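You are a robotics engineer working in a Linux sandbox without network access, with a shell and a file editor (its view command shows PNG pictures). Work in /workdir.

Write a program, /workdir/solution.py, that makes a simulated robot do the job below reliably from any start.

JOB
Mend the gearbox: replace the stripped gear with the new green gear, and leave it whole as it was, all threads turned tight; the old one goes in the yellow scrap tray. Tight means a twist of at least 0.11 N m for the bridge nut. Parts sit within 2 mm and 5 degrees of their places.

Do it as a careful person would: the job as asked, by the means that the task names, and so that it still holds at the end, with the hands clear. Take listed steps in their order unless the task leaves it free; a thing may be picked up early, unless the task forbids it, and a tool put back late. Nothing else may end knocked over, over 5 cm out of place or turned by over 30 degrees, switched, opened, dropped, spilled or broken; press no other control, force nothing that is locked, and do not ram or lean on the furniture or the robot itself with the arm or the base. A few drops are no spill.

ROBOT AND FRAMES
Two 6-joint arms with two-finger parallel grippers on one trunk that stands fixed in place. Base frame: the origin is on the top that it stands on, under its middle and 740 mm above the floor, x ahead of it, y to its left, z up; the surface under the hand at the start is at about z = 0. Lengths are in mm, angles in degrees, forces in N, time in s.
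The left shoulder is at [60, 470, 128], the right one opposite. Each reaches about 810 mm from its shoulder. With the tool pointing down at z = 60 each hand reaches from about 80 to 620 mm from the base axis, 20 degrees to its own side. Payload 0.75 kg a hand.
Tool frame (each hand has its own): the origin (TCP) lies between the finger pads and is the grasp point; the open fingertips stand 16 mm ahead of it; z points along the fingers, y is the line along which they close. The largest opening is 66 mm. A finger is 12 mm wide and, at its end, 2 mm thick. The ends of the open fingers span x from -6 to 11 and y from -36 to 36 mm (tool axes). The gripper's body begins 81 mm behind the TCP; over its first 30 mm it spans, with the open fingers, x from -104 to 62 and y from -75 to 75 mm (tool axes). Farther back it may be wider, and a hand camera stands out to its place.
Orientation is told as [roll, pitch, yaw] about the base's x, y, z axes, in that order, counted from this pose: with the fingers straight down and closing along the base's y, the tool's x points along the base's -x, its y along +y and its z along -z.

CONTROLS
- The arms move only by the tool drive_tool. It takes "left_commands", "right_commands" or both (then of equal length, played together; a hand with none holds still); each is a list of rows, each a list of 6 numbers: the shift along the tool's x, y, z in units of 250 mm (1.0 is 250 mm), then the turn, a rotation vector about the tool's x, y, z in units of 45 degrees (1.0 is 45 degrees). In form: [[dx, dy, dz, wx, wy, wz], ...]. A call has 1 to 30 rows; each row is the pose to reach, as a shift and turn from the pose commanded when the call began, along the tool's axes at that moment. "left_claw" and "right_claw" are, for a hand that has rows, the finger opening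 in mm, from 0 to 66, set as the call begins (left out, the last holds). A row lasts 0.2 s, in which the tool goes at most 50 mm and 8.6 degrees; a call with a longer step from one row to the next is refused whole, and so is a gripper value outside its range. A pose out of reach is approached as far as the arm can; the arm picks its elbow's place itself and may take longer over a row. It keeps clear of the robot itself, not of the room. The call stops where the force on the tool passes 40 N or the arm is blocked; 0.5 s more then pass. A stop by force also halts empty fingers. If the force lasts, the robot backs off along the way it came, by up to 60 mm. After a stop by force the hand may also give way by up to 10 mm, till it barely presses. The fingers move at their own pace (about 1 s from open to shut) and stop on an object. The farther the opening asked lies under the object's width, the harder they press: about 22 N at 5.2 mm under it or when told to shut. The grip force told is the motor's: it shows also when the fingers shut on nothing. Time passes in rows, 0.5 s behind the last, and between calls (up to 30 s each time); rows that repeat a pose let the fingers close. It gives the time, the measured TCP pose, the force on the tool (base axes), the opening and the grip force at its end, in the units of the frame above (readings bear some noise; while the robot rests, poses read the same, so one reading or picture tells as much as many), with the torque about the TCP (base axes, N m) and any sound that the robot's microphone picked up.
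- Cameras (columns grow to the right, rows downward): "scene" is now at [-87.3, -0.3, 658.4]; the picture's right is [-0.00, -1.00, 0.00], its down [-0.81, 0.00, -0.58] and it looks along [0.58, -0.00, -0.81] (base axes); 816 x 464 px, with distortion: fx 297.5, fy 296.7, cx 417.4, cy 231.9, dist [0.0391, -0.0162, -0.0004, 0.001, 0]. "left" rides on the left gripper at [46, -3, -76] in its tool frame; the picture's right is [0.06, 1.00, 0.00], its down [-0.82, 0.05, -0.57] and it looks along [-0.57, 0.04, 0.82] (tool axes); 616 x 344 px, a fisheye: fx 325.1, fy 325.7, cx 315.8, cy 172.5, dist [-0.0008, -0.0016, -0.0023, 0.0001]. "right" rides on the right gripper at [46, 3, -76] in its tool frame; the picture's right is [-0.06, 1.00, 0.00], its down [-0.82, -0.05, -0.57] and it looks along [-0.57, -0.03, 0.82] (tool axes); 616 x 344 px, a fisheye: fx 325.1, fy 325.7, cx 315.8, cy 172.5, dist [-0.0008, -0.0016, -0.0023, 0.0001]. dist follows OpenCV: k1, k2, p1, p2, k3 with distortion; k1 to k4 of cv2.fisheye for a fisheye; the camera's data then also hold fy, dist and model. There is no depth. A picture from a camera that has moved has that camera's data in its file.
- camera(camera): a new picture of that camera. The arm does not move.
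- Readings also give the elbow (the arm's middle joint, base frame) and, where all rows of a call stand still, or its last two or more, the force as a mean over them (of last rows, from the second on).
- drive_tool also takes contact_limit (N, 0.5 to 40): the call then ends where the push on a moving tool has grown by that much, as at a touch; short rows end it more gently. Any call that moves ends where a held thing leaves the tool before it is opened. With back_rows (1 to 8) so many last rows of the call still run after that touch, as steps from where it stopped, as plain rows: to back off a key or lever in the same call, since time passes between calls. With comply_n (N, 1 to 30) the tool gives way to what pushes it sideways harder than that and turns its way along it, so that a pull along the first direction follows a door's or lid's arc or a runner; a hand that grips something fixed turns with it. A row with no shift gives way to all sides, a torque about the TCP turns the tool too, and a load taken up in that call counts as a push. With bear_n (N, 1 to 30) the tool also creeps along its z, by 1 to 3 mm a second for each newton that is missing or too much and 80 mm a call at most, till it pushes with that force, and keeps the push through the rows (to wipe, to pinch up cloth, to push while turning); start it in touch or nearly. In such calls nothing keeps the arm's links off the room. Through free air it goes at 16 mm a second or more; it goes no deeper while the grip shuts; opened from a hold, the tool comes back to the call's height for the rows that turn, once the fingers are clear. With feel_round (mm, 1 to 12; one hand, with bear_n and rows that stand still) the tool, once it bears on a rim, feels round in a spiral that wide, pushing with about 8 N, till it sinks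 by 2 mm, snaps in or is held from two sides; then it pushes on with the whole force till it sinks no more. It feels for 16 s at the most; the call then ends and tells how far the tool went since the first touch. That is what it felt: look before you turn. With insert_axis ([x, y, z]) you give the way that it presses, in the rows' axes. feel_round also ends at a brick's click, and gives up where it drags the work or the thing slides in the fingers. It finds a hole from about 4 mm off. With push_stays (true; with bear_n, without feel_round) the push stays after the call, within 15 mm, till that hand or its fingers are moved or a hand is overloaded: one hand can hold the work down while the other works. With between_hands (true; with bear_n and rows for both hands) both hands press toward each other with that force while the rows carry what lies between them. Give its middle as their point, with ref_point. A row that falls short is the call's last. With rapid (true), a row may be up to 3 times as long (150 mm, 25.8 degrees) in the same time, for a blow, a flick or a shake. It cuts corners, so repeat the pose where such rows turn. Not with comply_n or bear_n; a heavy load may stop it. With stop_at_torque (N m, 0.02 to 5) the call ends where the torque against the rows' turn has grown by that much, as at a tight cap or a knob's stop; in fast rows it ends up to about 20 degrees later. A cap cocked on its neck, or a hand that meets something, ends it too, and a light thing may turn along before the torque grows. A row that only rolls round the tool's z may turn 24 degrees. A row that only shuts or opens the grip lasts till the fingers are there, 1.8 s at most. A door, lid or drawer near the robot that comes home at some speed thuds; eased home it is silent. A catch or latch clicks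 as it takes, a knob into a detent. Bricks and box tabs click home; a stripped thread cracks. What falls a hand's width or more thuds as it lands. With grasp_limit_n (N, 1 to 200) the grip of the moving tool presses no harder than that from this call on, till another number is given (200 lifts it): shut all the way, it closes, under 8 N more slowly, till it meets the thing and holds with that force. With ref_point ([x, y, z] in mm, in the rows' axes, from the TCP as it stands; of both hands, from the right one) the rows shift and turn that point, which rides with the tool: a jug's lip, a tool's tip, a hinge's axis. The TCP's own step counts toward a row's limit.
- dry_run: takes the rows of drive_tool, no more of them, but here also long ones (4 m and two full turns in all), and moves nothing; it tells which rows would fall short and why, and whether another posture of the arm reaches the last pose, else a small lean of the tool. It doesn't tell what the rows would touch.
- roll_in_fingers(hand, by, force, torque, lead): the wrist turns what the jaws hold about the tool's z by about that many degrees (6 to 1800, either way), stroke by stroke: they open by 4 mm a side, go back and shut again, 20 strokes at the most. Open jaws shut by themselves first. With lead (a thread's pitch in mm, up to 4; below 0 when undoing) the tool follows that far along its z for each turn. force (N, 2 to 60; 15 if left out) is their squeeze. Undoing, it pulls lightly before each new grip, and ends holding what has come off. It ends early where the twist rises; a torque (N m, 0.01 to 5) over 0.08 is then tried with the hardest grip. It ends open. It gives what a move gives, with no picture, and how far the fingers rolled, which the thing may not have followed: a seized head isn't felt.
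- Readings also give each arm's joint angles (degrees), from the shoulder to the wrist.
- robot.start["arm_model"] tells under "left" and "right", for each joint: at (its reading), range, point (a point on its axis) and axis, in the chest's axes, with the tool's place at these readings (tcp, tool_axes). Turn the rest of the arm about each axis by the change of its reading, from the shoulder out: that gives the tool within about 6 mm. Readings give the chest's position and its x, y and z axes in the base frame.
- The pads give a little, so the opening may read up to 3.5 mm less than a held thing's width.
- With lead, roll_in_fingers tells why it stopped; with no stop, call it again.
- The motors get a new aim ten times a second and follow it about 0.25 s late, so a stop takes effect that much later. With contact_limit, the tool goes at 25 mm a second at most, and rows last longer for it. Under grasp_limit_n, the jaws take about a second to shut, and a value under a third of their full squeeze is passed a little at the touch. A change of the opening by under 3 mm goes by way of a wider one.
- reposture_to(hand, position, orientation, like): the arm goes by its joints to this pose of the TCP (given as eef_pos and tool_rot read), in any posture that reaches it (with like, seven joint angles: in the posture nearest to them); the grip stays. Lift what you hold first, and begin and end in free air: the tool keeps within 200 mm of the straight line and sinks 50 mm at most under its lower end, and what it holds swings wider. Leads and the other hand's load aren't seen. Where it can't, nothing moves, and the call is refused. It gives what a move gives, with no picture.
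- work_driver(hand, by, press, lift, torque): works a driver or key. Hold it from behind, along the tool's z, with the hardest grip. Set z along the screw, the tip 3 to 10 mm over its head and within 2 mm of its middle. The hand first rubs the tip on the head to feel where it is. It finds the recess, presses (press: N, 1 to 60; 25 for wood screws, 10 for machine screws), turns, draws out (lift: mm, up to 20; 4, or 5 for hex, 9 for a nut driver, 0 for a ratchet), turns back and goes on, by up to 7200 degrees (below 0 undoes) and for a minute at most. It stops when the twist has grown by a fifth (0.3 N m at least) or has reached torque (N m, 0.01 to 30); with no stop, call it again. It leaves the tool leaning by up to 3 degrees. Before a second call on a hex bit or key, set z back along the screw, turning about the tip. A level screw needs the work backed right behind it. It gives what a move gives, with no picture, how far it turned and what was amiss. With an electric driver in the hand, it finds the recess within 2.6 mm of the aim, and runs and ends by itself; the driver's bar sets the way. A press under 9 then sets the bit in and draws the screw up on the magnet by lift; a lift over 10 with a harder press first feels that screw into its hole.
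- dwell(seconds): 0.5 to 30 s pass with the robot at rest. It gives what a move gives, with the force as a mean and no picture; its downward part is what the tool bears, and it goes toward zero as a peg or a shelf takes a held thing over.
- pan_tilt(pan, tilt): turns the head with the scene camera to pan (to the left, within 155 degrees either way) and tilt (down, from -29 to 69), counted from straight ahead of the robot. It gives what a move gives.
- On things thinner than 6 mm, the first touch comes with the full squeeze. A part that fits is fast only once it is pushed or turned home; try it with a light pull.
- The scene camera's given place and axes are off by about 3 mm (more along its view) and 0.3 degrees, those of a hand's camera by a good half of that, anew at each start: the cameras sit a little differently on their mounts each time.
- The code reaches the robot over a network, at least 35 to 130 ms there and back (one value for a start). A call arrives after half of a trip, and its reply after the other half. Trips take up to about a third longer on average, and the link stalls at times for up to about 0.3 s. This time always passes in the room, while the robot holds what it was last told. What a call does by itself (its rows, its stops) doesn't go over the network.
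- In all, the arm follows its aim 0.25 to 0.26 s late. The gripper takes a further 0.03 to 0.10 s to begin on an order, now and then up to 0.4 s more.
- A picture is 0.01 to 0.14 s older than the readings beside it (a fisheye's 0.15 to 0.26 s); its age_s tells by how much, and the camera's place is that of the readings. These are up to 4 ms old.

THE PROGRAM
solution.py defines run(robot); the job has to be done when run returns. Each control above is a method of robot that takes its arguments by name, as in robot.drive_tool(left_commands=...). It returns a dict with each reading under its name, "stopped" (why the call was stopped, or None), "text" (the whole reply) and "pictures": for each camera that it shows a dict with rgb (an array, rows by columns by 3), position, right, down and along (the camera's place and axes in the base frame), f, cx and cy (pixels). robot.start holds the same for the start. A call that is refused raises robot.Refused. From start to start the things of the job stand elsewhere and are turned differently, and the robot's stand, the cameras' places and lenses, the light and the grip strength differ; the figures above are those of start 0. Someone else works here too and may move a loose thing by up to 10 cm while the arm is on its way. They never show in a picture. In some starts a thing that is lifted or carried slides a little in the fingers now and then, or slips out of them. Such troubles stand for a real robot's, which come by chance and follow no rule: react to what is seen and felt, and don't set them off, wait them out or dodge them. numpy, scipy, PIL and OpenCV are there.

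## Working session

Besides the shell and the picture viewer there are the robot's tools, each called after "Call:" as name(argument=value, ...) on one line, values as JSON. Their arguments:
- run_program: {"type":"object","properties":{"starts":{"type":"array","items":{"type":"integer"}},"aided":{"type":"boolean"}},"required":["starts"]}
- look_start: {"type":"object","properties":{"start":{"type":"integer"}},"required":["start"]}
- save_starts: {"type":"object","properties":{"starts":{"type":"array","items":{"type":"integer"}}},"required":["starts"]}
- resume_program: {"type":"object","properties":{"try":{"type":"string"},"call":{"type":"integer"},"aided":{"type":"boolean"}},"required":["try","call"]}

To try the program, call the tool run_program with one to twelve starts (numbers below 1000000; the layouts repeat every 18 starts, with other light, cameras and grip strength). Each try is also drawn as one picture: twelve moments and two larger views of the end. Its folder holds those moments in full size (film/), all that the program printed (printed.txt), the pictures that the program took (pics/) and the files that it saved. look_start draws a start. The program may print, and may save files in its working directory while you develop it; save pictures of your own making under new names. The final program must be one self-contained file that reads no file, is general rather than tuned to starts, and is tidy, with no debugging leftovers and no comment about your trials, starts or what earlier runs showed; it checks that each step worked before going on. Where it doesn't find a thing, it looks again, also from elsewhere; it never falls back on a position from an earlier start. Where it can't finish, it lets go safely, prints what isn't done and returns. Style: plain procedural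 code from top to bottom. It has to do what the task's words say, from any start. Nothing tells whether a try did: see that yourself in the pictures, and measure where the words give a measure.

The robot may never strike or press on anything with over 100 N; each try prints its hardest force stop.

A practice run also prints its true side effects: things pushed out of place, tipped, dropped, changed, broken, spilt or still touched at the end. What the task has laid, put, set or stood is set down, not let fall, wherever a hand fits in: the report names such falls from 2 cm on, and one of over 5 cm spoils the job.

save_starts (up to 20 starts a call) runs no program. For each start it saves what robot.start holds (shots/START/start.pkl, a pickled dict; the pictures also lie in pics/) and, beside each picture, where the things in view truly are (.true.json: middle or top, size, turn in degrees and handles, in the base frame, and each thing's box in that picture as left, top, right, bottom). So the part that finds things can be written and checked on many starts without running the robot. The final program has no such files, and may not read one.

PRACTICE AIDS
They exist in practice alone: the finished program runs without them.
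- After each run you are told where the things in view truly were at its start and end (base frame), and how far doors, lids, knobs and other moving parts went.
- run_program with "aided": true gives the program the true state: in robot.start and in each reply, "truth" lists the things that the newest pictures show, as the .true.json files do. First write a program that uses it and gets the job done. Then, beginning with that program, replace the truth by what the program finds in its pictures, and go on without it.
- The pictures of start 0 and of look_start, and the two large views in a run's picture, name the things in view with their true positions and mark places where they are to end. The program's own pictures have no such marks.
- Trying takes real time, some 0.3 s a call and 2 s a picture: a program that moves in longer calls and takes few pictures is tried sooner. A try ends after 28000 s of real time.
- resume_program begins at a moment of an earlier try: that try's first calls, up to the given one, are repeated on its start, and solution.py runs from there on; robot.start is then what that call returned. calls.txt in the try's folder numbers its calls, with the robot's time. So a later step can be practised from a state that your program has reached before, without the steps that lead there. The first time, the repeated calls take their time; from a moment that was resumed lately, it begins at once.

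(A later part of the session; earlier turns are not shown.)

```bash
cd /workdir && ls && ls runs | tail -30 && wc -l src/*.py && cat src/f_job.py
```

```text
dev
pics
runs
shots
solution.py
src
src_024
src_025
start0
018_start2
019_start2
020_start1
020_start2
021_start1
022_start1
023_start1
024_start0
024_start12
024_start15
024_start16
024_start3
024_start8
025_start13
025_start14
025_start17
025_start26
025_start4
025_start5
025_start6
025_start7
026_start26
027_start10
027_start11
027_start14
027_start19
027_start20
027_start26
027_start6
027_start9
   67 src/a_base.py
  150 src/b_shapes.py
  268 src/c_vision.py
  220 src/d_arm.py
  201 src/e_look.py
  488 src/f_job.py
 1394 total
# ---------------------------------------------------------------- picking up and setting down

def grasp_for(hand, name, M, way):
    """Of the poses that are the same to a part lying at M, the one that the hand grasps best; None if there is none."""
    points, around, ranked = hand_points(way.opening), things(hand, name), []
    for angle in PARTS[name].spins:
        G = spun(M, angle) @ way.grasp
        room = clearance(np.array([apply(raised(G, z), points) for z in (0, 12, 25, 50)]), around)
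        q, reached = posture(hand, raised(G, 45)) if room > 3 else (None, False)
        if reached:
            awry = norm(gap(facing(hand), spun(M, angle))[3:])
            ranked.append((awry / 12 + abs(q[5] - angles(hand)[5]) / 40 - min(room, 12), angle))
    return spun(M, min(ranked)[1]) if ranked else None


def free_spot(hand, wish, taker):
    """The place on the board nearest to the wish where the held part is out of the way and the taker can grasp it."""
    name, way = S.arm[hand].held, S.arm[hand].way
    part, around = PARTS[name], things(hand, name) + S.blocked
    places = [(x, y) for x in (-108, -88, 88, 108, 128) for y in range(-260, 261, 20)]
    for room, takers in ((22, [taker]), (10, [taker]), (10, [])):
        for place in sorted(places, key=lambda p: np.hypot(p[0] - wish[0], p[1] - wish[1])):
            M = pose((*place, BOARD_TOP)) @ part.lying
            if clearance(apply(M, underside(part.shape)), around) > room:
                M = grasp_for(hand, name, M, way)
                if M is not None and all(grasp_for(h, name, M, part) is not None for h in takers):
                    return M
    raise Setback('there is no room for the ' + name)


def take(hand, name, way):
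    """Shut the fingers on a part."""
    a = S.arm[hand]
    fingers(hand, 0)
    if not way.width - 5 < width(hand) < way.width + 4:
        fingers(hand, min(66, way.width + 10))
        raise Setback('the fingers did not get hold of the ' + name)
    a.held, a.way, a.grip = name, way, inv(tool(hand)) @ S.at.pop(name)
    S.fitted.discard(name)


def let_go(hand, opening):
    a = S.arm[hand]
    S.at[a.held], a.held = carried(hand), None
    fingers(hand, opening)


def pick(hand, name, way):
    """Pick up a part that lies on the board."""
    for _ in range(4):
        if name in S.lost:
            search(hand, name)
        M = grasp_for(hand, name, S.at[name], way)
        if M is None:
            raise Setback('the %s hand cannot get at the %s' % (hand, name))
        S.at[name] = M
        travel(hand, raised(M @ way.grasp, 45), way.opening)
        if not spot(hand, photograph(hand), name):
            S.lost.add(name)
        elif norm(gap(M, S.at[name]) * [1, 1, 1, 0, 0, 1]) < 15:
            settle(hand, raised(S.at[name] @ way.grasp, 22), 1.5)
            if locate(hand, photograph(hand), name, [S.at[name]], 15):
                break
    else:
        raise Setback('the %s does not show clearly' % name)
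    settle(hand, raised(S.at[name] @ way.grasp, 15), 1)
    move(hand, S.at[name] @ way.grasp, 6)
    if not locate(hand, photograph(hand), name, [S.at[name]], 8):
        raise Setback('the %s is not between the fingers' % name)
    settle(hand, S.at[name] @ way.grasp, 1.2, 3)
    take(hand, name, way)
    move(hand, raised(tool(hand), 25), 8)
    inspect(hand, photograph(hand))


def back_out(hand, z, why):
    name = S.arm[hand].held
    move(hand, raised(tool(hand), z - carried(hand)[2, 3]), 3, touch=True)
    raise Setback('the %s %s' % (name, why))


def set_down(hand, M):
    """Set the held part down at a pose; gives a picture of it there."""
    name, way = S.arm[hand].held, S.arm[hand].way
    travel(hand, raised(carrying(hand, M), 30))
    inspect(hand, photograph(hand))
    settle(hand, raised(carrying(hand, M), 12), 1.5)
    move(hand, raised(carrying(hand, M), -2), 3, 2, touch=True)
    if carried(hand)[2, 3] > M[2, 3] + 8:
        back_out(hand, M[2, 3] + 30, 'meets something where it is to lie')
    let_go(hand, min(way.opening, width(hand) + 13))
    move(hand, raised(tool(hand), 35), 12)
    c = photograph(hand)
    if not spot(hand, c, name):
        S.lost.add(name)
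    return c


def park(hand, wish, taker):
    """Set the held part down on the board. A place where that fails is not tried again."""
    M = free_spot(hand, wish, taker)
    S.blocked.append((PARTS[S.arm[hand].held].shape, M))
    set_down(hand, M)
    S.blocked.pop()


def bring_near(name, hand='right'):
    """Where a hand cannot grasp a part as it has to, move the part, by any grasp of either hand, to where it can."""
    part = PARTS[name]
    if name in S.lost:
        search(hand, name)
    if name in S.at and grasp_for(hand, name, S.at[name], part) is None:
        rest(OTHER[hand])
        able = [(h, way) for way in [part] + part.spare for h in (hand, OTHER[hand])
                if grasp_for(h, name, S.at[name], way) is not None]
        if not able:
            raise Setback('neither hand can get at the ' + name)
        h, way = able[0]
        rest(OTHER[h])
        pick(h, name, way)
    for h, a in S.arm.items():
        if a.held and (h != hand or a.way is not part):
            park(h, (-88, -S.box[1, 3]), hand)
    if not S.arm[OTHER[hand]].steadying:
        rest(OTHER[hand])


# ---------------------------------------------------------------- work on the gearbox

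PITCH, STROKE = .8, 300
THREAD_TOP = 90  # the height of a nut that is just on its thread
SWING = 115  # the tool's height at which open fingers clear the bridge's ribs
NUT_OPENING = 26.5
# Offsets (x, y, yaw) to try a part at over a pin.
SPIRAL = [(0, 0, 0)] + [(r * np.sin(2.4 * i), r * np.cos(2.4 * i), 0) for i, r in enumerate(np.linspace(1.7, 3.2, 12))]
CROSS = [(0, 0, 0), (0, 1.6, 0), (0, -1.6, 0), (1.4, 0, 0), (-1.4, 0, 0), (0, 3, 0), (0, -3, 0)]


def over_seat(name, z, x=0, y=0, yaw=0):
    part = PARTS[name]
    return pose((x, part.seat[1] + y, z), turn([0, 0, yaw])) @ facing(part.hand)


def fit(name, z):
    S.at[name] = over_seat(name, z)
    S.fitted.add(name)


def leave(hand, z, opening):
    """Leave the held part on the gearbox."""
    name = S.arm[hand].held
    let_go(hand, opening)
    fit(name, z)


def steady(hand):
    """Press the frame down at this hand's end, with the open fingertips on its plate."""
    a = S.arm[hand]
    if a.steadying and S.now[hand + '_ft_force'][2] > 4:
        return
    get_bearings(hand)
    leaning = facing(hand) @ pose((0, -92, 0), turn([50, 0, 0]) @ pointing(0, 0, 90))
    travel(hand, pose((0, 25 * SIDE[hand], 135)) @ leaning, 42)
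    watch(hand)
    settle(hand, raised(leaning, 115), 2)
    settle(hand, raised(leaning, 84), 2)
    watch(hand)
    settle(hand, raised(leaning, 80), 1.2)
    move(hand, raised(leaning, 61), 3, touch=True)
    a.steadying = True
    if not 65 < tool(hand)[2, 3] < 78:
        travel(hand, raised(leaning, 135))
        raise Setback('the %s hand did not come to rest on the frame' % hand)


def come_over(hand, G, opening):
    """Bring the open fingers round a part of the gearbox."""
    get_bearings(hand)
    travel(hand, raised(G, 28), opening)
    watch(hand)
    settle(hand, raised(G, 16), 1.5)
    watch(hand)
    settle(hand, raised(G, 14), 1)
    move(hand, G, 6)
    settle(hand, G, .9)


def come_over_nut(hand, name):
    come_over(hand, over_seat(name, SWING - PARTS[name].grasp[2, 3]) @ PARTS[name].grasp, NUT_OPENING)


def centre(hand, name, z, near):
    """Stand the tool upright over a nut, turned as it is."""
    R = tool(hand)[:3, :3]
    settle(hand, pose((*PARTS[name].seat[:2], z), turn(np.degrees(np.cross(R[:, 2], [0, 0, -1]))) @ R), near)


def stroke(hand, name, way, pace=20, **more):
    """Swing the open fingers back, take the nut and turn it: way 1 undoes it. Tells whether the twist stopped it."""
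    part, z = PARTS[name], S.at[name][2, 3]
    centre(hand, name, SWING, 1.6)
    spin(hand, -way * STROKE / 2 - SIDE[hand] * angles(hand)[5])
    centre(hand, name, SWING, 1.5)
    centre(hand, name, z + part.grasp[2, 3], 1.1)
    fingers(hand, 0)
    if abs(width(hand) - part.width) > 4:
        if width(hand) < part.width / 2:
            lose(name, S.at[name])
        fingers(hand, NUT_OPENING)
        raise Setback('the fingers did not get hold of the ' + name)
    start = angles(hand)[5]
    stopped = spin(hand, way * STROKE, way * PITCH * STROKE / 360, pace, **more)
    z += way * PITCH * abs(angles(hand)[5] - start) / 360
    fit(name, np.clip(z, part.seat[2], THREAD_TOP))
    return stopped


def unscrew(hand, name):
    come_over_nut(hand, name)
    for strokes in (int((THREAD_TOP + .7 - S.at[name][2, 3]) / PITCH * 360 / STROKE) + 1, 2, 2):
        for _ in range(strokes):
            if width(hand) < NUT_OPENING - 3:
                fingers(hand, NUT_OPENING)
            stroke(hand, name, 1)
        G = tool(hand)
        take(hand, name, PARTS[name])
        move(hand, raised(G, 7), 2, 2, touch=True)
        sight(hand, photograph(hand))
        if carried(hand)[2, 3] > THREAD_TOP + 3:
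            move(hand, raised(tool(hand), 12), 5)
            return
        move(hand, G, 2, touch=True)
        leave(hand, THREAD_TOP, NUT_OPENING)
    raise Setback('the %s does not come off' % name)


def take_on_seat(hand, name):
    come_over(hand, over_seat(name, S.at[name][2, 3]) @ PARTS[name].grasp, PARTS[name].opening)
    take(hand, name, PARTS[name])


def look_on_seat(hand, name):
    """See whether a part that has gone missing over its seat has come to lie on it."""
    part, old = PARTS[name], S.at[name]
    travel(hand, over_seat(name, part.seat[2] + 35) @ part.grasp, 66)
    c = photograph(hand)
    for z in part.seat[2] + np.array([0, 6, 12]):
        if locate(hand, c, name, [over_seat(name, z)], 10) and norm(S.at[name][:2, 3] - part.seat[:2]) < 5:
            return fit(name, THREAD_TOP if 'nut' in name else max(S.at[name][2, 3], part.seat[2] + 1))
        lose(name, old)


def fetch(hand, name):
    """Get a part into a hand, from the gearbox or the board."""
    part = PARTS[name]
    if name in S.lost and hand == part.hand and norm(S.at[name][:2, 3] - part.seat[:2]) < 15:
        look_on_seat(hand, name)
    if name in S.fitted:
        steady(OTHER[hand])
        if 'nut' in name:
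            return unscrew(hand, name)
        take_on_seat(hand, name)
        move(hand, raised(tool(hand), (132 if name == 'bridge' else 98) - carried(hand)[2, 3]), 3)
        return watch(hand)
    bring_near(name, hand)
    if not S.arm[hand].held:
        pick(hand, name, part)


def take_off(name):
    """Take a part off the gearbox and set it down on the board."""
    hand = PARTS[name].hand
    fetch(hand, name)
    wish = {'bridge': (88, -40), 'old gear': (-88, -S.box[1, 3])}.get(name, (-88, 140 * SIDE[hand]))
    park(hand, wish, 'left' if name == 'old gear' else hand)


def lower(hand, z, *offset):
    """Lower the held part toward a height over its seat, pressing lightly at most; tells the height that it gets to."""
    while True:
        before = carried(hand)[2, 3]
        move(hand, carrying(hand, over_seat(S.arm[hand].held, max(z, before - 12), *offset)), 2, 2, touch=True)
        if z >= before - 12 or carried(hand)[2, 3] > before - 6:
            return carried(hand)[2, 3]


def line_up(hand, z):
    M = over_seat(S.arm[hand].held, z)
    settle(hand, carrying(hand, M), 1.2)
    watch(hand)
    settle(hand, carrying(hand, M))


def feel_in(hand, blocked, depth, offsets):
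    """Try the held part at one offset after another, till it sinks below the height at which a pin's top blocks it."""
    name = S.arm[hand].held
    for offset in offsets:
        above = carrying(hand, over_seat(name, blocked + 3.5, *offset))
        if any(offset):
            move(hand, above, 3, touch=True)
            settle(hand, above, .8, 2)
        z = lower(hand, blocked - depth, *offset)
        if z < blocked - .35 * depth or z < blocked - 1 and lower(hand, z - depth, *offset) < blocked - .35 * depth:
            return offset
    back_out(hand, blocked + 8, 'does not go on')


def bring_over(name, height):
    hand = PARTS[name].hand
    fetch(hand, name)
    steady(OTHER[hand])
    get_bearings(hand)
    travel(hand, carrying(hand, over_seat(name, height)))
    watch(hand)


def fit_gear(name):
    part, hand = PARTS[name], PARTS[name].hand
    bring_over(name, 103)
    line_up(hand, PIN_TOP + 5)
    feel_in(hand, PIN_TOP - .5, 9, SPIRAL)
    for yaw in (0, 4, -4, 8, -8, 0):
        if lower(hand, PLATE_TOP - 4, 0, 0, yaw) < PLATE_TOP + 3:
            leave(hand, PLATE_TOP, part.opening)
            move(hand, raised(tool(hand), 45), 10)
            return watch(hand)
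    back_out(hand, 98, 'does not mesh')


def twist_pulley(hand, rise, angle):
    """Turn the white gear by its pulley and press it down, so that its teeth find their gaps."""
    come_over(hand, grasp((0, WHITE_Y, PULLEY_SEAT + rise + 10), 0), 44)
    fingers(hand, 0)
    spin(hand, angle, pace=2)
    move(hand, raised(tool(hand), -rise - 3), 2, touch=True)
    fingers(hand, 44)


def fit_bridge(name):
    """Put the bridge on. Where it stays high, the white gear stands on the new one, or else an end on its stud."""
    part, hand = PARTS[name], PARTS[name].hand
    bring_over(name, 134)
    line_up(hand, 124)
    feel_in(hand, 110, 9, SPIRAL)
    swings, meshed = [0, .8, -.8, 1.6, -1.6, 0], True
    for twist in (6, -12, 18, -12, 6, -18):
        if meshed:
            line_up(hand, STUD_TOP + 4)
            swung = np.array([np.radians(WHITE_Y), 0, 1]) * swings.pop(0)  # about the white gear's pin
            offset = feel_in(hand, STUD_TOP, 9, CROSS + swung)
        z = lower(hand, PILLAR_TOP - 6, *offset)
        leave(hand, max(z, PILLAR_TOP + 1), part.opening)
        travel(hand, over_seat(name, 108) @ part.grasp, 66)
        rise = pulley_rise(hand, photograph(hand))
        meshed = rise < 3.5
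        if meshed and z < PILLAR_TOP + 4:
            return fit(name, PILLAR_TOP)
        if not meshed:
            twist_pulley(hand, rise, twist)
        take_on_seat(hand, name)
    back_out(hand, 132, 'does not come down on its pillars')


def screw_on(name):
    part, hand = PARTS[name], PARTS[name].hand
    if name in S.fitted:
        steady(OTHER[hand])
        come_over_nut(hand, name)
    else:
        bring_over(name, 107)
        line_up(hand, STUD_TOP + 5)
        feel_in(hand, STUD_TOP + .3, 6, SPIRAL)
        z = lower(hand, THREAD_TOP - 4)
        if z > THREAD_TOP + 3 or z > THREAD_TOP + 1.8 and norm(carried(hand)[:2, 3] - part.seat[:2]) > 3:
            back_out(hand, STUD_TOP + 8, 'is beside its stud')
        leave(hand, THREAD_TOP, NUT_OPENING)
        centre(hand, name, SWING + 5, 1.6)
        watch(hand)
    for _ in range(12):
        near_seat = S.at[name][2, 3] < part.seat[2] + 1.2
        if not stroke(hand, name, -1, 10.5 if near_seat else 20, stop_at_torque=.15):
            fingers(hand, NUT_OPENING)
            continue
        for _ in range(8):
            spin(hand, -2.5, pace=2)
            if S.now[hand + '_moment'][2] > .3:
                break
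        tight = S.now[hand + '_moment'][2] > .22 and S.at[name][2, 3] < part.seat[2] + 2
        drive(hand, [S.arm[hand].aim] * 3, NUT_OPENING)
        if tight:
            return move(hand, raised(tool(hand), 22), 10)
        steady(OTHER[hand])
    raise Setback('the %s does not get tight' % name)


def scrap(name):
    """Set the old gear down in the tray."""
    hand = 'left'
    rest('right')
    for thing in sorted(S.lost & {name, 'tray'}):
        search(hand, thing)
    if name in S.at and np.abs(apply(inv(S.at['tray']), S.at[name][:3, 3])[:2]).max() < 32:
        return
    fetch(hand, name)
    for _ in range(3):
        x, y = S.at['tray'][:2, 3]
        travel(hand, carrying(hand, pose((x, y - 45, 85)) @ facing(hand)))
        if not spot(hand, photograph(hand), 'tray'):
            search(hand, 'tray')
        if norm(S.at['tray'][:2, 3] - [x, y]) < 15:
            break
    M = pose((*S.at['tray'][:2, 3], BOARD_TOP + 4)) @ facing(hand)
    if not on_yellow(hand, set_down(hand, M), M):
        S.lost.add('tray')
        raise Setback('the %s does not show in the tray' % name)


# ---------------------------------------------------------------- the job

def begin(robot):
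    S.robot, S.now, S.arm = robot, {}, {hand: SimpleNamespace() for hand in SIDE}
    S.box, S.scene_eye, S.at, S.fitted, S.lost, S.blocked = np.eye(4), None, {}, set(), set(), []
    for name in ('old gear', 'bridge', 'left nut', 'right nut'):
        fit(name, PARTS[name].seat[2])
    hear(robot.start)
    for hand in SIDE:
        meet_arm(hand)


def find_things():
    """Find the gearbox with the head's camera, if need be with the arms aside and the head turned; then the rest."""
    if S.scene_eye is None and not survey(S.robot.start['pictures']['scene']):
        for hand in SIDE:
            move(hand, pose((250, 330 * SIDE[hand], 250), pointing(0, 0, 0)))
        for pan, tilt in ((0, 54), (0, 42), (20, 54), (-20, 54)):
            hear(S.robot.pan_tilt(pan=pan, tilt=tilt))
            if survey(S.robot.camera(camera='scene')['pictures']['scene']):
                break
        else:
            raise Setback('the gearbox is nowhere to be seen')
    rest('left')
    if 'tray' in S.lost:
        search('left', 'tray')
    bring_near('new gear')


def clear_away():
    """Set down whatever the hands still hold and take them out of the way, the steadying one last."""
    for hand in sorted(SIDE, key=lambda h: S.arm[h].steadying):
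        for _ in range(3):
            try:
                if S.arm[hand].held:
                    park(hand, (-88, 60 * SIDE[hand]), hand)
                rest(hand)
                break
            except Setback as why:
                print('Setback:', why)


def succeeds(step, *args):
    for _ in range(5):
        try:
            step(*args)
            return True
        except Setback as why:
            print('Setback:', why)
    return False


STEPS = [('find the things', find_things),
         ('take the left nut off', take_off, 'left nut'),
         ('take the right nut off', take_off, 'right nut'),
         ('take the bridge off', take_off, 'bridge'),
         ('take the old gear off', take_off, 'old gear'),
         ('put the new gear on', fit_gear, 'new gear'),
         ('put the bridge back', fit_bridge, 'bridge'),
         ('screw the right nut tight', screw_on, 'right nut'),
         ('screw the left nut tight', screw_on, 'left nut'),
         ('put the old gear in the tray', scrap, 'old gear')]


def run(robot):
    begin(robot)
    for i, (_, *step) in enumerate(STEPS):
        if not succeeds(*step):
            print('Not done:', ', '.join(words for words, *_ in STEPS[i:]))
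            break
    clear_away()
```

```bash
cd /workdir && cat src/a_base.py src/b_shapes.py src/d_arm.py
```

```text
"""Mend the gearbox: undo the nuts, lift the bridge off, swap the gear, build it up again and scrap the old gear.

Poses are 4 x 4 matrices in mm, angles are in degrees. The gearbox's own frame has its origin on the table under
the gearbox's middle, y toward the motor end and z up. A part's frame has its origin in the middle of its underside.
"""
from types import SimpleNamespace

import cv2
import numpy as np

inv, norm = np.linalg.inv, np.linalg.norm
S = SimpleNamespace()  # what the program knows of the robot and the things


class Setback(Exception):
    """A step did not work out."""


# ---------------------------------------------------------------- poses

def turn(v):
    return cv2.Rodrigues(np.radians(np.array(v, float)))[0]


def rotvec(R):
    return np.degrees(cv2.Rodrigues(np.ascontiguousarray(R))[0].ravel())


def pose(p=(0, 0, 0), R=np.eye(3)):
    M = np.eye(4)
    M[:3, :3], M[:3, 3] = R, p
    return M


def apply(M, P):
    return np.asarray(P, float) @ M[:3, :3].T + M[:3, 3]


def gap(A, B):
    """The shift and turn, in the outer frame's axes, that take A to B."""
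    return np.r_[B[:3, 3] - A[:3, 3], rotvec(B[:3, :3] @ A[:3, :3].T)]


def shifted(M, d):
    return pose(M[:3, 3] + d[:3], turn(d[3:]) @ M[:3, :3])


def raised(M, z):
    return pose((0, 0, z)) @ M


def spun(M, angle):
    return M @ pose(R=turn([0, 0, angle]))


def pointing(roll, pitch, yaw):
    return turn([0, 0, yaw]) @ turn([0, pitch, 0]) @ turn([roll, 0, 0]) @ np.diag([-1., 1, -1])


def from_axes(axes):
    return turn(rotvec(np.array(axes, float).T))


def cross(a, b):
    return a[..., 0] * b[..., 1] - a[..., 1] * b[..., 0]


# ---------------------------------------------------------------- the things, as stacks of coloured prisms

PALETTE = {'board': (190, 172, 140), 'wood': (160, 125, 80), 'frame': (66, 62, 62), 'red': (150, 32, 24),
           'brass': (135, 92, 24), 'blue': (30, 58, 120), 'green': (30, 90, 36), 'brown': (100, 64, 36),
           'black': (36, 32, 30), 'yellow': (185, 130, 8), 'hole': (12, 14, 10)}
COLOURS = list(PALETTE)


def ring(r, x=0, y=0, n=24):
    t = np.arange(n) * 2 * np.pi / n
    return np.c_[x + r * np.cos(t), y + r * np.sin(t)]


def rect(x0, x1, y0, y1):
    return np.array([[x0, y0], [x1, y0], [x1, y1], [x0, y1]], float)


def wheel():
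    tooth = np.array([[21.65, -1.4], [25.7, -.5], [25.7, .5], [21.65, 1.4]])
    return np.vstack([tooth @ turn([0, 0, 7.5 + 15 * i])[:2, :2].T for i in range(24)])


def prism(colour, z0, z1, *loops, sharp=True):
    """Without a colour, a prism only hides what is behind it. The edges of sharp ones are looked for in pictures."""
    a = np.vstack(loops)
    lo, hi = a.min(0), a.max(0)
    return SimpleNamespace(colour=COLOURS.index(colour) if colour else -1, z=np.array([z0, z1], float), corner=a,
                           ahead=np.vstack([np.roll(l, -1, 0) - l for l in loops]),
                           behind=np.vstack([l - np.roll(l, 1, 0) for l in loops]),
                           lo=lo, hi=hi, round=norm(2 * a - lo - hi, axis=1).max() < 1.2 * (hi - lo).min(),
                           sharp=sharp and bool(colour))


def moved(shape, by, sharp=True):
    return [SimpleNamespace(**{**vars(p), 'z': p.z + by[2], 'corner': p.corner + by[:2], 'lo': p.lo + by[:2],
                               'hi': p.hi + by[:2], 'sharp': p.sharp and sharp}) for p in shape]


def gear(colour):
    return [prism(colour, 0, 8, ring(7), sharp=False), prism(colour, 8, 16, wheel()),
            prism(colour, 16, 24, ring(9), sharp=False), prism('hole', 24, 24.05, ring(2.6, n=12))]


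def bridge(rise):
    """The white gear and its pulley come off with the bridge. They hang in it, or rise in it where they are borne."""
    holes = [ring(2.7, 0, y, 12) for y in (-STUD_Y, GEAR_Y, BLUE_Y, STUD_Y)]
    shaft = moved(PULLEY, (0, 0, 4)) + [prism(None, -18, -10, ring(26)), prism(None, -34, 4, ring(7))]
    return [prism('red', 0, 4, rect(-13, 13, -102, 102), *holes),
            prism('red', 4, 14, rect(-13, -10, -18, 70), rect(10, 13, -18, 70)),
            prism('hole', 0, .1, *holes, sharp=False)] + moved(shaft, (0, WHITE_Y, rise))


def grasp(point, lean):
    """The tool's pose that has a point between its pads, closing along x with the camera on the y side."""
    R = turn([lean, 0, 0]) @ pointing(0, 0, -90)
    return pose(np.array(point) - R @ [1 if lean else 0, 0, 9], R)


def spare(grasp, opening, width):
    return SimpleNamespace(grasp=grasp, opening=opening, width=width)


BOARD_TOP, PLATE_TOP, PILLAR_TOP, PIN_TOP, PULLEY_SEAT, STUD_TOP = 18, 54, 81, 85, 92, 95
BLUE_Y, GEAR_Y, WHITE_Y, STUD_Y = 27.3, -7.1, -41.5, 90
BOARD = [prism('board', 0, BOARD_TOP, rect(-145, 175, -340, 340), sharp=False)]
# The rim round the frame, the leaflet and three pegs.
FIXTURES = [prism('wood', 18, 26, rect(-39, 39, -110, 110), rect(-33, 33, -104, 104), sharp=False),
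            prism(None, 18, 19, rect(-33, 33, -104, 104)),
            *[prism(None, 0, z, rect(x, 400, -240, 240)) for x, z in ((186, 50), (212, 120), (250, 270))],
            *[prism(None, 18, 32, ring(3, x, -190, 12)) for x in (-45, 30, 105)]]
FRAME = [prism('frame', 50, PLATE_TOP, rect(-32, 32, -103, 103)),
         prism('frame', 18, 50, rect(-32, 32, -103, -97), rect(-32, 32, 97, 103)),
         prism(None, PLATE_TOP, 64, ring(12, 0, 62)), prism(None, PLATE_TOP, 62, ring(26, 0, BLUE_Y)),
         prism(None, 62, 70, ring(12, 0, BLUE_Y)),
         *[prism(None, PLATE_TOP, PIN_TOP, ring(2.5, 0, y, 6)) for y in (BLUE_Y, GEAR_Y, WHITE_Y)],
         *[prism('brass', PLATE_TOP, PILLAR_TOP, ring(5.2, 0, y, 12)) for y in (-STUD_Y, STUD_Y)],
         *[prism(None, PILLAR_TOP, STUD_TOP, ring(2.5, 0, y, 6)) for y in (-STUD_Y, STUD_Y)]]
NUT = [prism('brass', 0, 3, ring(5), sharp=False), prism('brass', 3, 12, ring(10), ring(2.6, n=12))]
PULLEY = [prism('black', 11, 13, ring(15)), prism(None, 0, 11, ring(14.8))]
TRAY_EDGE = np.vstack([ring(10, 45 * x, 45 * y, 12)[np.arange(4) + 3 * i - 12]
                       for i, (x, y) in enumerate([(1, 1), (-1, 1), (-1, -1), (1, -1)])])
TRAY = [prism('yellow', 0, 22, TRAY_EDGE, TRAY_EDGE * .95), prism('yellow', 0, 4, TRAY_EDGE, sharp=False)]

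# The left hand as it steadies the frame.
STEADYING = [prism(None, 54, 130, rect(-50, -19, 76, 150), rect(19, 50, 76, 150)),
             prism(None, 85, 300, rect(-78, 78, 130, 330)), prism(None, 195, 300, rect(-26, 26, 85, 140)),
             prism(None, 62, 100, rect(-16, 16, 150, 210))]

SIDE = {'left': 1, 'right': -1}
OTHER = {'left': 'right', 'right': 'left'}
# A part's own grasp fits it to the gearbox; its spare ones only get it out of a tight place.
# spins: turns that leave it as it was; phases: turns to try when looking for it; middle, area: its patch from above
GEAR_WAYS = dict(seat=(0, GEAR_Y, PLATE_TOP), hand='right', grasp=grasp((0, 0, 12), 15), opening=66, width=49,
                 spare=[spare(grasp((0, 0, 26), lean), 36, 21.5) for lean in (15, -10)],
                 spins=range(0, 360, 15), phases=(0, -5, 5), lying=pose(), middle=12, area=1600)
NUT_WAYS = dict(shape=NUT, colour='brass', grasp=spun(grasp((0, 0, 12), 0), 180), opening=34, width=18.3,
                spare=[spare(spun(grasp((0, 0, 12.5), lean), 180), 27, 18.3) for lean in (0, 20)],
                spins=range(0, 360, 15), phases=(0,), lying=pose(), middle=8, area=330)
PARTS = {
    'old gear': SimpleNamespace(shape=gear('brown'), colour='brown', **GEAR_WAYS),
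    'new gear': SimpleNamespace(shape=gear('green'), colour='green', **GEAR_WAYS),
    'left nut': SimpleNamespace(seat=(0, STUD_Y, 85), hand='left', **NUT_WAYS),
    'right nut': SimpleNamespace(seat=(0, -STUD_Y, 85), hand='right', **NUT_WAYS),
    'bridge': SimpleNamespace(shape=bridge(7), colour='red', seat=(0, 0, PILLAR_TOP), hand='right',
                              grasp=grasp((0, -9, 5), 15), opening=44, width=25.3,
                              spare=[spare(pose(R=turn([0, 0, a])) @ grasp((0, y, 7), 15), 35, 25.3)
                                     for a, y in ((0, -9), (0, 15), (180, -15))],
                              spins=(0,), phases=(0,), lying=pose((0, 0, 18.2), turn([-10.2, 0, 0])),
                              middle=24, area=4600),
    'tray': SimpleNamespace(shape=TRAY, colour='yellow', phases=(0,), lying=pose(), middle=12, area=10000)}
HANGING = {**{name: part.shape for name, part in PARTS.items()}, 'bridge': bridge(0)}
# The edge of a finger that the hand's camera sees, from the finger's inner face.
FINGER = np.array([[15.6, 18.65, -20], [8.73, .26, 17], [-1.02, -.13, 16], [-21.93, 5.76, -40]])


def hand_points(width):
    fingers = [(x, side * (width / 2 + y), z)
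               for z, x0, x1, thick in ((17, -6, 11, 3), (0, -8, 12, 10), (-20, -15, 16, 19), (-50, -26, 25, 32))
               for x in (x0, (x0 + x1) / 2, x1) for y in (0, thick) for side in (1, -1)]
    rail = [(x, y, -81) for x in (-32, 0, 32) for y in np.linspace(-75, 75, 7)]
    block = [(x, y, z) for x in (-104, -80, -55) for y in (-24, 0, 24) for z in (-81, -125)]
    camera = [(x, y, z) for x in (35, 62) for y in (-14, 14) for z in (-62, -95)]
    return np.array(fingers + rail + block + camera, float)


def rim_points(p, step):
    """Points along a prism's sides, about a step apart, with the direction of the side at each."""
    length = norm(p.ahead, axis=1)
    n = np.ceil(length / step).astype(int)
    i = np.repeat(np.arange(len(n)), n)
    along = (np.arange(n.sum()) - np.repeat(n.cumsum() - n, n) + .5) / n[i]
    return p.corner[i] + along[:, None] * p.ahead[i], p.ahead[i] / length[i, None]


def underside(shape):
    return np.vstack([np.insert(rim_points(p, 8)[0], 2, p.z[0], 1) for p in shape])


def clearance(points, things):
    """How far the points stay from the things."""
    least = np.inf
    for shape, M in things:
        Q = apply(inv(M), points)
        for p in shape:
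            out, half = np.abs(Q[..., :2] - (p.lo + p.hi) / 2), (p.hi - p.lo) / 2
            beside = norm(out, axis=-1) - half[0] if p.round else (out - half).max(-1)
            least = min(least, np.maximum(beside, np.abs(Q[..., 2] - p.z.mean()) - np.ptp(p.z) / 2).min())
    return least


# ---------------------------------------------------------------- the arms

USED = [0, 1, 3, 4, 5, 6]  # the joints that move
PLAY = np.array([.28, .62, .3, .1, .05, .22])  # how far friction holds each joint behind its aim
ROW = np.array([250, 250, 250, 45, 45, 45])


def hear(reply):
    S.now.update(reply)
    for hand, a in S.arm.items():
        a.read = pose(S.now[hand + '_eef_pos'], pointing(*S.now[hand + '_tool_rot']))
    return reply


def meet_arm(hand):
    """An arm's joints and camera. Its error takes a read pose to the true one, its sag to the commanded one."""
    a, model, c = S.arm[hand], S.now['arm_model'][hand], S.now['pictures'][hand]
    chest = pose(S.now['chest position'], from_axes(S.now['chest axes']))
    axes = np.array(model['axis'])[USED] @ chest[:3, :3].T
    a.axes, a.points = axes / norm(axes, axis=1, keepdims=True), apply(chest, np.array(model['point'])[USED])
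    a.zero, a.end = np.array(model['at'])[USED], chest @ pose(model['tcp'], from_axes(model['tool_axes']))
    a.low, a.high = np.array(model['range'])[USED].T
    a.low[2], a.low[5], a.high[5] = 38, -np.inf, np.inf  # the elbow stays bent; the wrist's roll is checked afterwards
    a.aim, a.sag, a.error, a.gain = a.read, np.zeros(6), np.zeros(6), 1.
    a.held, a.way, a.grip, a.steadying, a.sightings = None, None, None, False, []
    develop(c)
    a.told_mount = inv(a.read) @ camera_pose(c)
    a.mount = fit_mount(c, a.told_mount, width(hand))


def angles(hand):
    return np.array(S.now[hand + '_joint angles'])[USED]


def width(hand):
    return S.now[hand + '_grip_width']


def tool(hand):
    """The tool's true pose in the gearbox's frame."""
    return inv(S.box) @ shifted(S.arm[hand].read, S.arm[hand].error)


def as_read(hand, M):
    return shifted(S.box @ M, -S.arm[hand].error)


def doubts(a, read):
    """For each sighting of the gearbox, by how many mm the arm's error at a read pose may differ from that one's."""
    ways = [(gap(seen, read), norm(read[:3, 2] - seen[:3, 2])) for seen, _ in a.sightings]
    return np.array([norm(way[:3]) / 70 + abs(way[5]) / 150 + 5 * tilt + (1.2 if way is ways[-1][0] else 2.1)
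                     for way, tilt in ways])


def carried(hand):
    return tool(hand) @ S.arm[hand].grip


def carrying(hand, M):
    return M @ inv(S.arm[hand].grip)


def forward(a, q):
    """The pose that would be read at these joint angles, and its change with each of them."""
    M, axes, points = np.eye(4), [], []
    for axis, point, angle in zip(a.axes, a.points, q - a.zero):
        axes.append(M[:3, :3] @ axis)
        points.append(apply(M, point))
        R = turn(axis * angle)
        M = M @ pose(point - R @ point, R)
    M = M @ a.end
    return M, np.vstack([np.radians(np.cross(axes, M[:3, 3] - np.array(points))).T, np.array(axes).T])


def joints(a, goal, q):
    """The joint angles that come nearest to a pose, found from q on."""
    weight = np.array([1, 1, 1, 2, 2, 2.])
    for _ in range(40):
        M, J = forward(a, q)
        J, e = J * weight[:, None], gap(M, goal) * weight
        step = np.linalg.solve(J.T @ J + .01 * np.eye(6), J.T @ e)
        J = J * ~((q <= a.low) & (step < 0) | (q >= a.high) & (step > 0))
        step = np.linalg.solve(J.T @ J + .01 * np.eye(6), J.T @ e)
        q = np.clip(q + step / max(1, np.abs(step).max() / 25), a.low, a.high)
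        if np.abs(step).max() < .003:
            break
    return q


def posture(hand, M):
    """The joint angles for a pose in the gearbox's frame, and whether they reach it."""
    a, goal, q = S.arm[hand], as_read(hand, M), S.arm[hand].zero.copy()
    x = a.end[:3, 0]
    q[5] += SIDE[hand] * np.degrees(np.arctan2(cross(x, goal[:3, 0]), x[:2] @ goal[:2, 0]))
    q = joints(a, goal, q)
    q[5] = (q[5] + 180) % 360 - 180
    return q, norm(gap(forward(a, q)[0], goal)) < 1 and abs(q[5]) < 169


def lose(name, M):
    S.at[name] = pose((*M[:2, 3], BOARD_TOP)) @ PARTS[name].lying
    S.fitted.discard(name)
    S.lost.add(name)


def play(hand, rows, aim, claw=None, **more):
    """Play rows that end at aim, and notice a stop or the loss of what the hand holds."""
    a = S.arm[hand]
    more[hand + '_commands'] = (np.array(rows) / ROW).tolist()
    if claw is not None:
        more[hand + '_claw'] = float(claw)
    try:
        stopped = hear(S.robot.drive_tool(**more))['stopped']
    except S.robot.Refused as why:
        raise Setback('a move of the %s hand was refused: %s' % (hand, why))
    a.aim = shifted(a.read, a.sag) if stopped else aim
    if stopped and a.held and 'stop_at_torque' not in more:
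        hear(S.robot.dwell(seconds=1))
    if a.held and width(hand) < a.way.width * .6:
        name, a.held = a.held, None
        lose(name, carried(hand))
        play(hand, np.zeros((3, 6)), a.aim, a.way.opening)
        raise Setback('the %s slipped out of the fingers' % name)
    return stopped


def drive(hand, poses, claw=None):
    start = inv(S.arm[hand].aim)
    stopped = play(hand, [gap(np.eye(4), start @ M) for M in poses], poses[-1], claw)
    if stopped:
        raise Setback('the %s hand was stopped: %s' % (hand, stopped))


def move(hand, goal, pace=25, hold=1, touch=False):
    """Go straight to a pose, leading each joint by its play. Unless it touches something, learn the sag from it."""
    a, goal, q = S.arm[hand], as_read(hand, goal), angles(hand)
    M, way = a.read, gap(a.read, goal)
    n = min(29 - hold, int(max(norm(way[:3]) / pace, norm(way[3:]) / 6)) + 1)
    model, J = forward(a, q)
    pull = gap(M, a.aim) - a.sag
    lag = np.clip(np.linalg.lstsq(J, pull, rcond=1e-3)[0], -PLAY, PLAY)
    pull, poses = pull - J @ lag, []
    for t in np.arange(1, n + 1) / n:
        before, q = q, q + np.linalg.lstsq(J, gap(forward(a, q)[0], shifted(model, way * t)), rcond=1e-3)[0]
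        J, lag = forward(a, q)[1], np.clip(lag + (q - before) * PLAY / .06, -PLAY, PLAY)
        poses.append(shifted(shifted(M, way * t), a.sag + J @ lag + pull * (1 - t)))
    drive(hand, poses + poses[-1:] * hold)
    if not touch:
        a.sag += .35 * gap(a.read, goal).clip(-4, 4)


def settle(hand, goal, near=.6, tries=4):
    """Move again until the tool is near a pose. Where something keeps it off, that is not taken for sag."""
    sag = S.arm[hand].sag.copy()
    for _ in range(tries):
        if norm(gap(tool(hand), goal) / [1, 1, 2, 1.2, 1.2, 1.2]) > near:
            move(hand, goal)
    if norm(gap(tool(hand), goal)[:3]) > 5:
        S.arm[hand].sag = sag
        raise Setback('something is in the way of the %s hand' % hand)


def fingers(hand, opening):
    """Open or shut the fingers, with the arm at ease where it is."""
    a = S.arm[hand]
    drive(hand, [shifted(a.read, a.sag)] * 2, opening)
    for _ in range(3):
        if abs(width(hand) - opening) > 2 and (opening or S.now[hand + '_finger_force'] < 10):
            drive(hand, [a.aim] * 2)


def spin(hand, angle, rise=0., pace=22, **more):
    """Roll the downward tool, anticlockwise as seen from above."""
    n = int(abs(angle) / pace) + 1
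    rows = np.outer(np.arange(1, n + 1) / n, [0, 0, -rise, 0, 0, -angle])
    return play(hand, rows, S.arm[hand].aim @ pose(rows[-1, :3], turn(rows[-1, 3:])), **more)


def sweep(a, q0, q1, step):
    """The read poses on the way between two postures, at most step mm and step / 5 degrees apart."""
    poses = [forward(a, q)[0] for q in np.linspace(q0, q1, 13)]
    longest = max(max(norm(d[:3]), 5 * norm(d[3:])) for d in map(gap, poses, poses[1:]))
    return [forward(a, q)[0] for q in np.linspace(q0, q1, int(12 * longest / step) + 2)]


def travel(hand, goal, opening=None):
    """Go up, across and down to a pose, as low as the things on the way allow."""
    a = S.arm[hand]
    if a.steadying:  # a stop of the other hand may have changed this one's aim
        move(hand, raised(tool(hand), 25), touch=True)
        a.aim, a.steadying = shifted(a.read, a.sag), False
    if a.sightings:  # expect the error that was seen in like postures
        weights = doubts(a, as_read(hand, goal)) ** -6
        a.error = np.average([error for _, error in a.sightings], 0, weights)
    opening = None if a.held else opening
    start, around = tool(hand), things(hand) + [(BOARD, np.eye(4))]
    points = hand_points(max(width(hand), opening or 0))
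    if a.held:
        points = np.vstack([points, apply(a.grip, underside(HANGING[a.held]))])
    for height in max(start[2, 3], goal[2, 3]) + np.arange(0, 130, 12):
        q0, q1 = (posture(hand, raised(M, height - M[2, 3]))[0] for M in (start, goal))
        q1[5] = q1[5].clip(-169, 169)
        way = [inv(S.box) @ shifted(M, a.error) for M in sweep(a, q0, q1, 10)]
        if clearance(np.array([apply(M, points) for M in way]), around) > 12:
            break
    if height > start[2, 3] + 1:
        move(hand, way[0], hold=0)
    poses = [shifted(M, a.sag) for M in sweep(a, angles(hand), q1, 33)]
    for i in range(0, len(poses), 24):
        drive(hand, poses[i:i + 24], opening)
    if opening and abs(width(hand) - opening) > 2:
        fingers(hand, opening)
    q, reached = posture(hand, goal)
    move(hand, goal if reached else inv(S.box) @ shifted(forward(a, q)[0], a.error))


def rest(hand):
    goal = inv(S.box) @ pose((250, 330 * SIDE[hand], 200), pointing(0, 0, 0))
    if norm(gap(tool(hand), goal)) > 30:
        travel(hand, goal)
```

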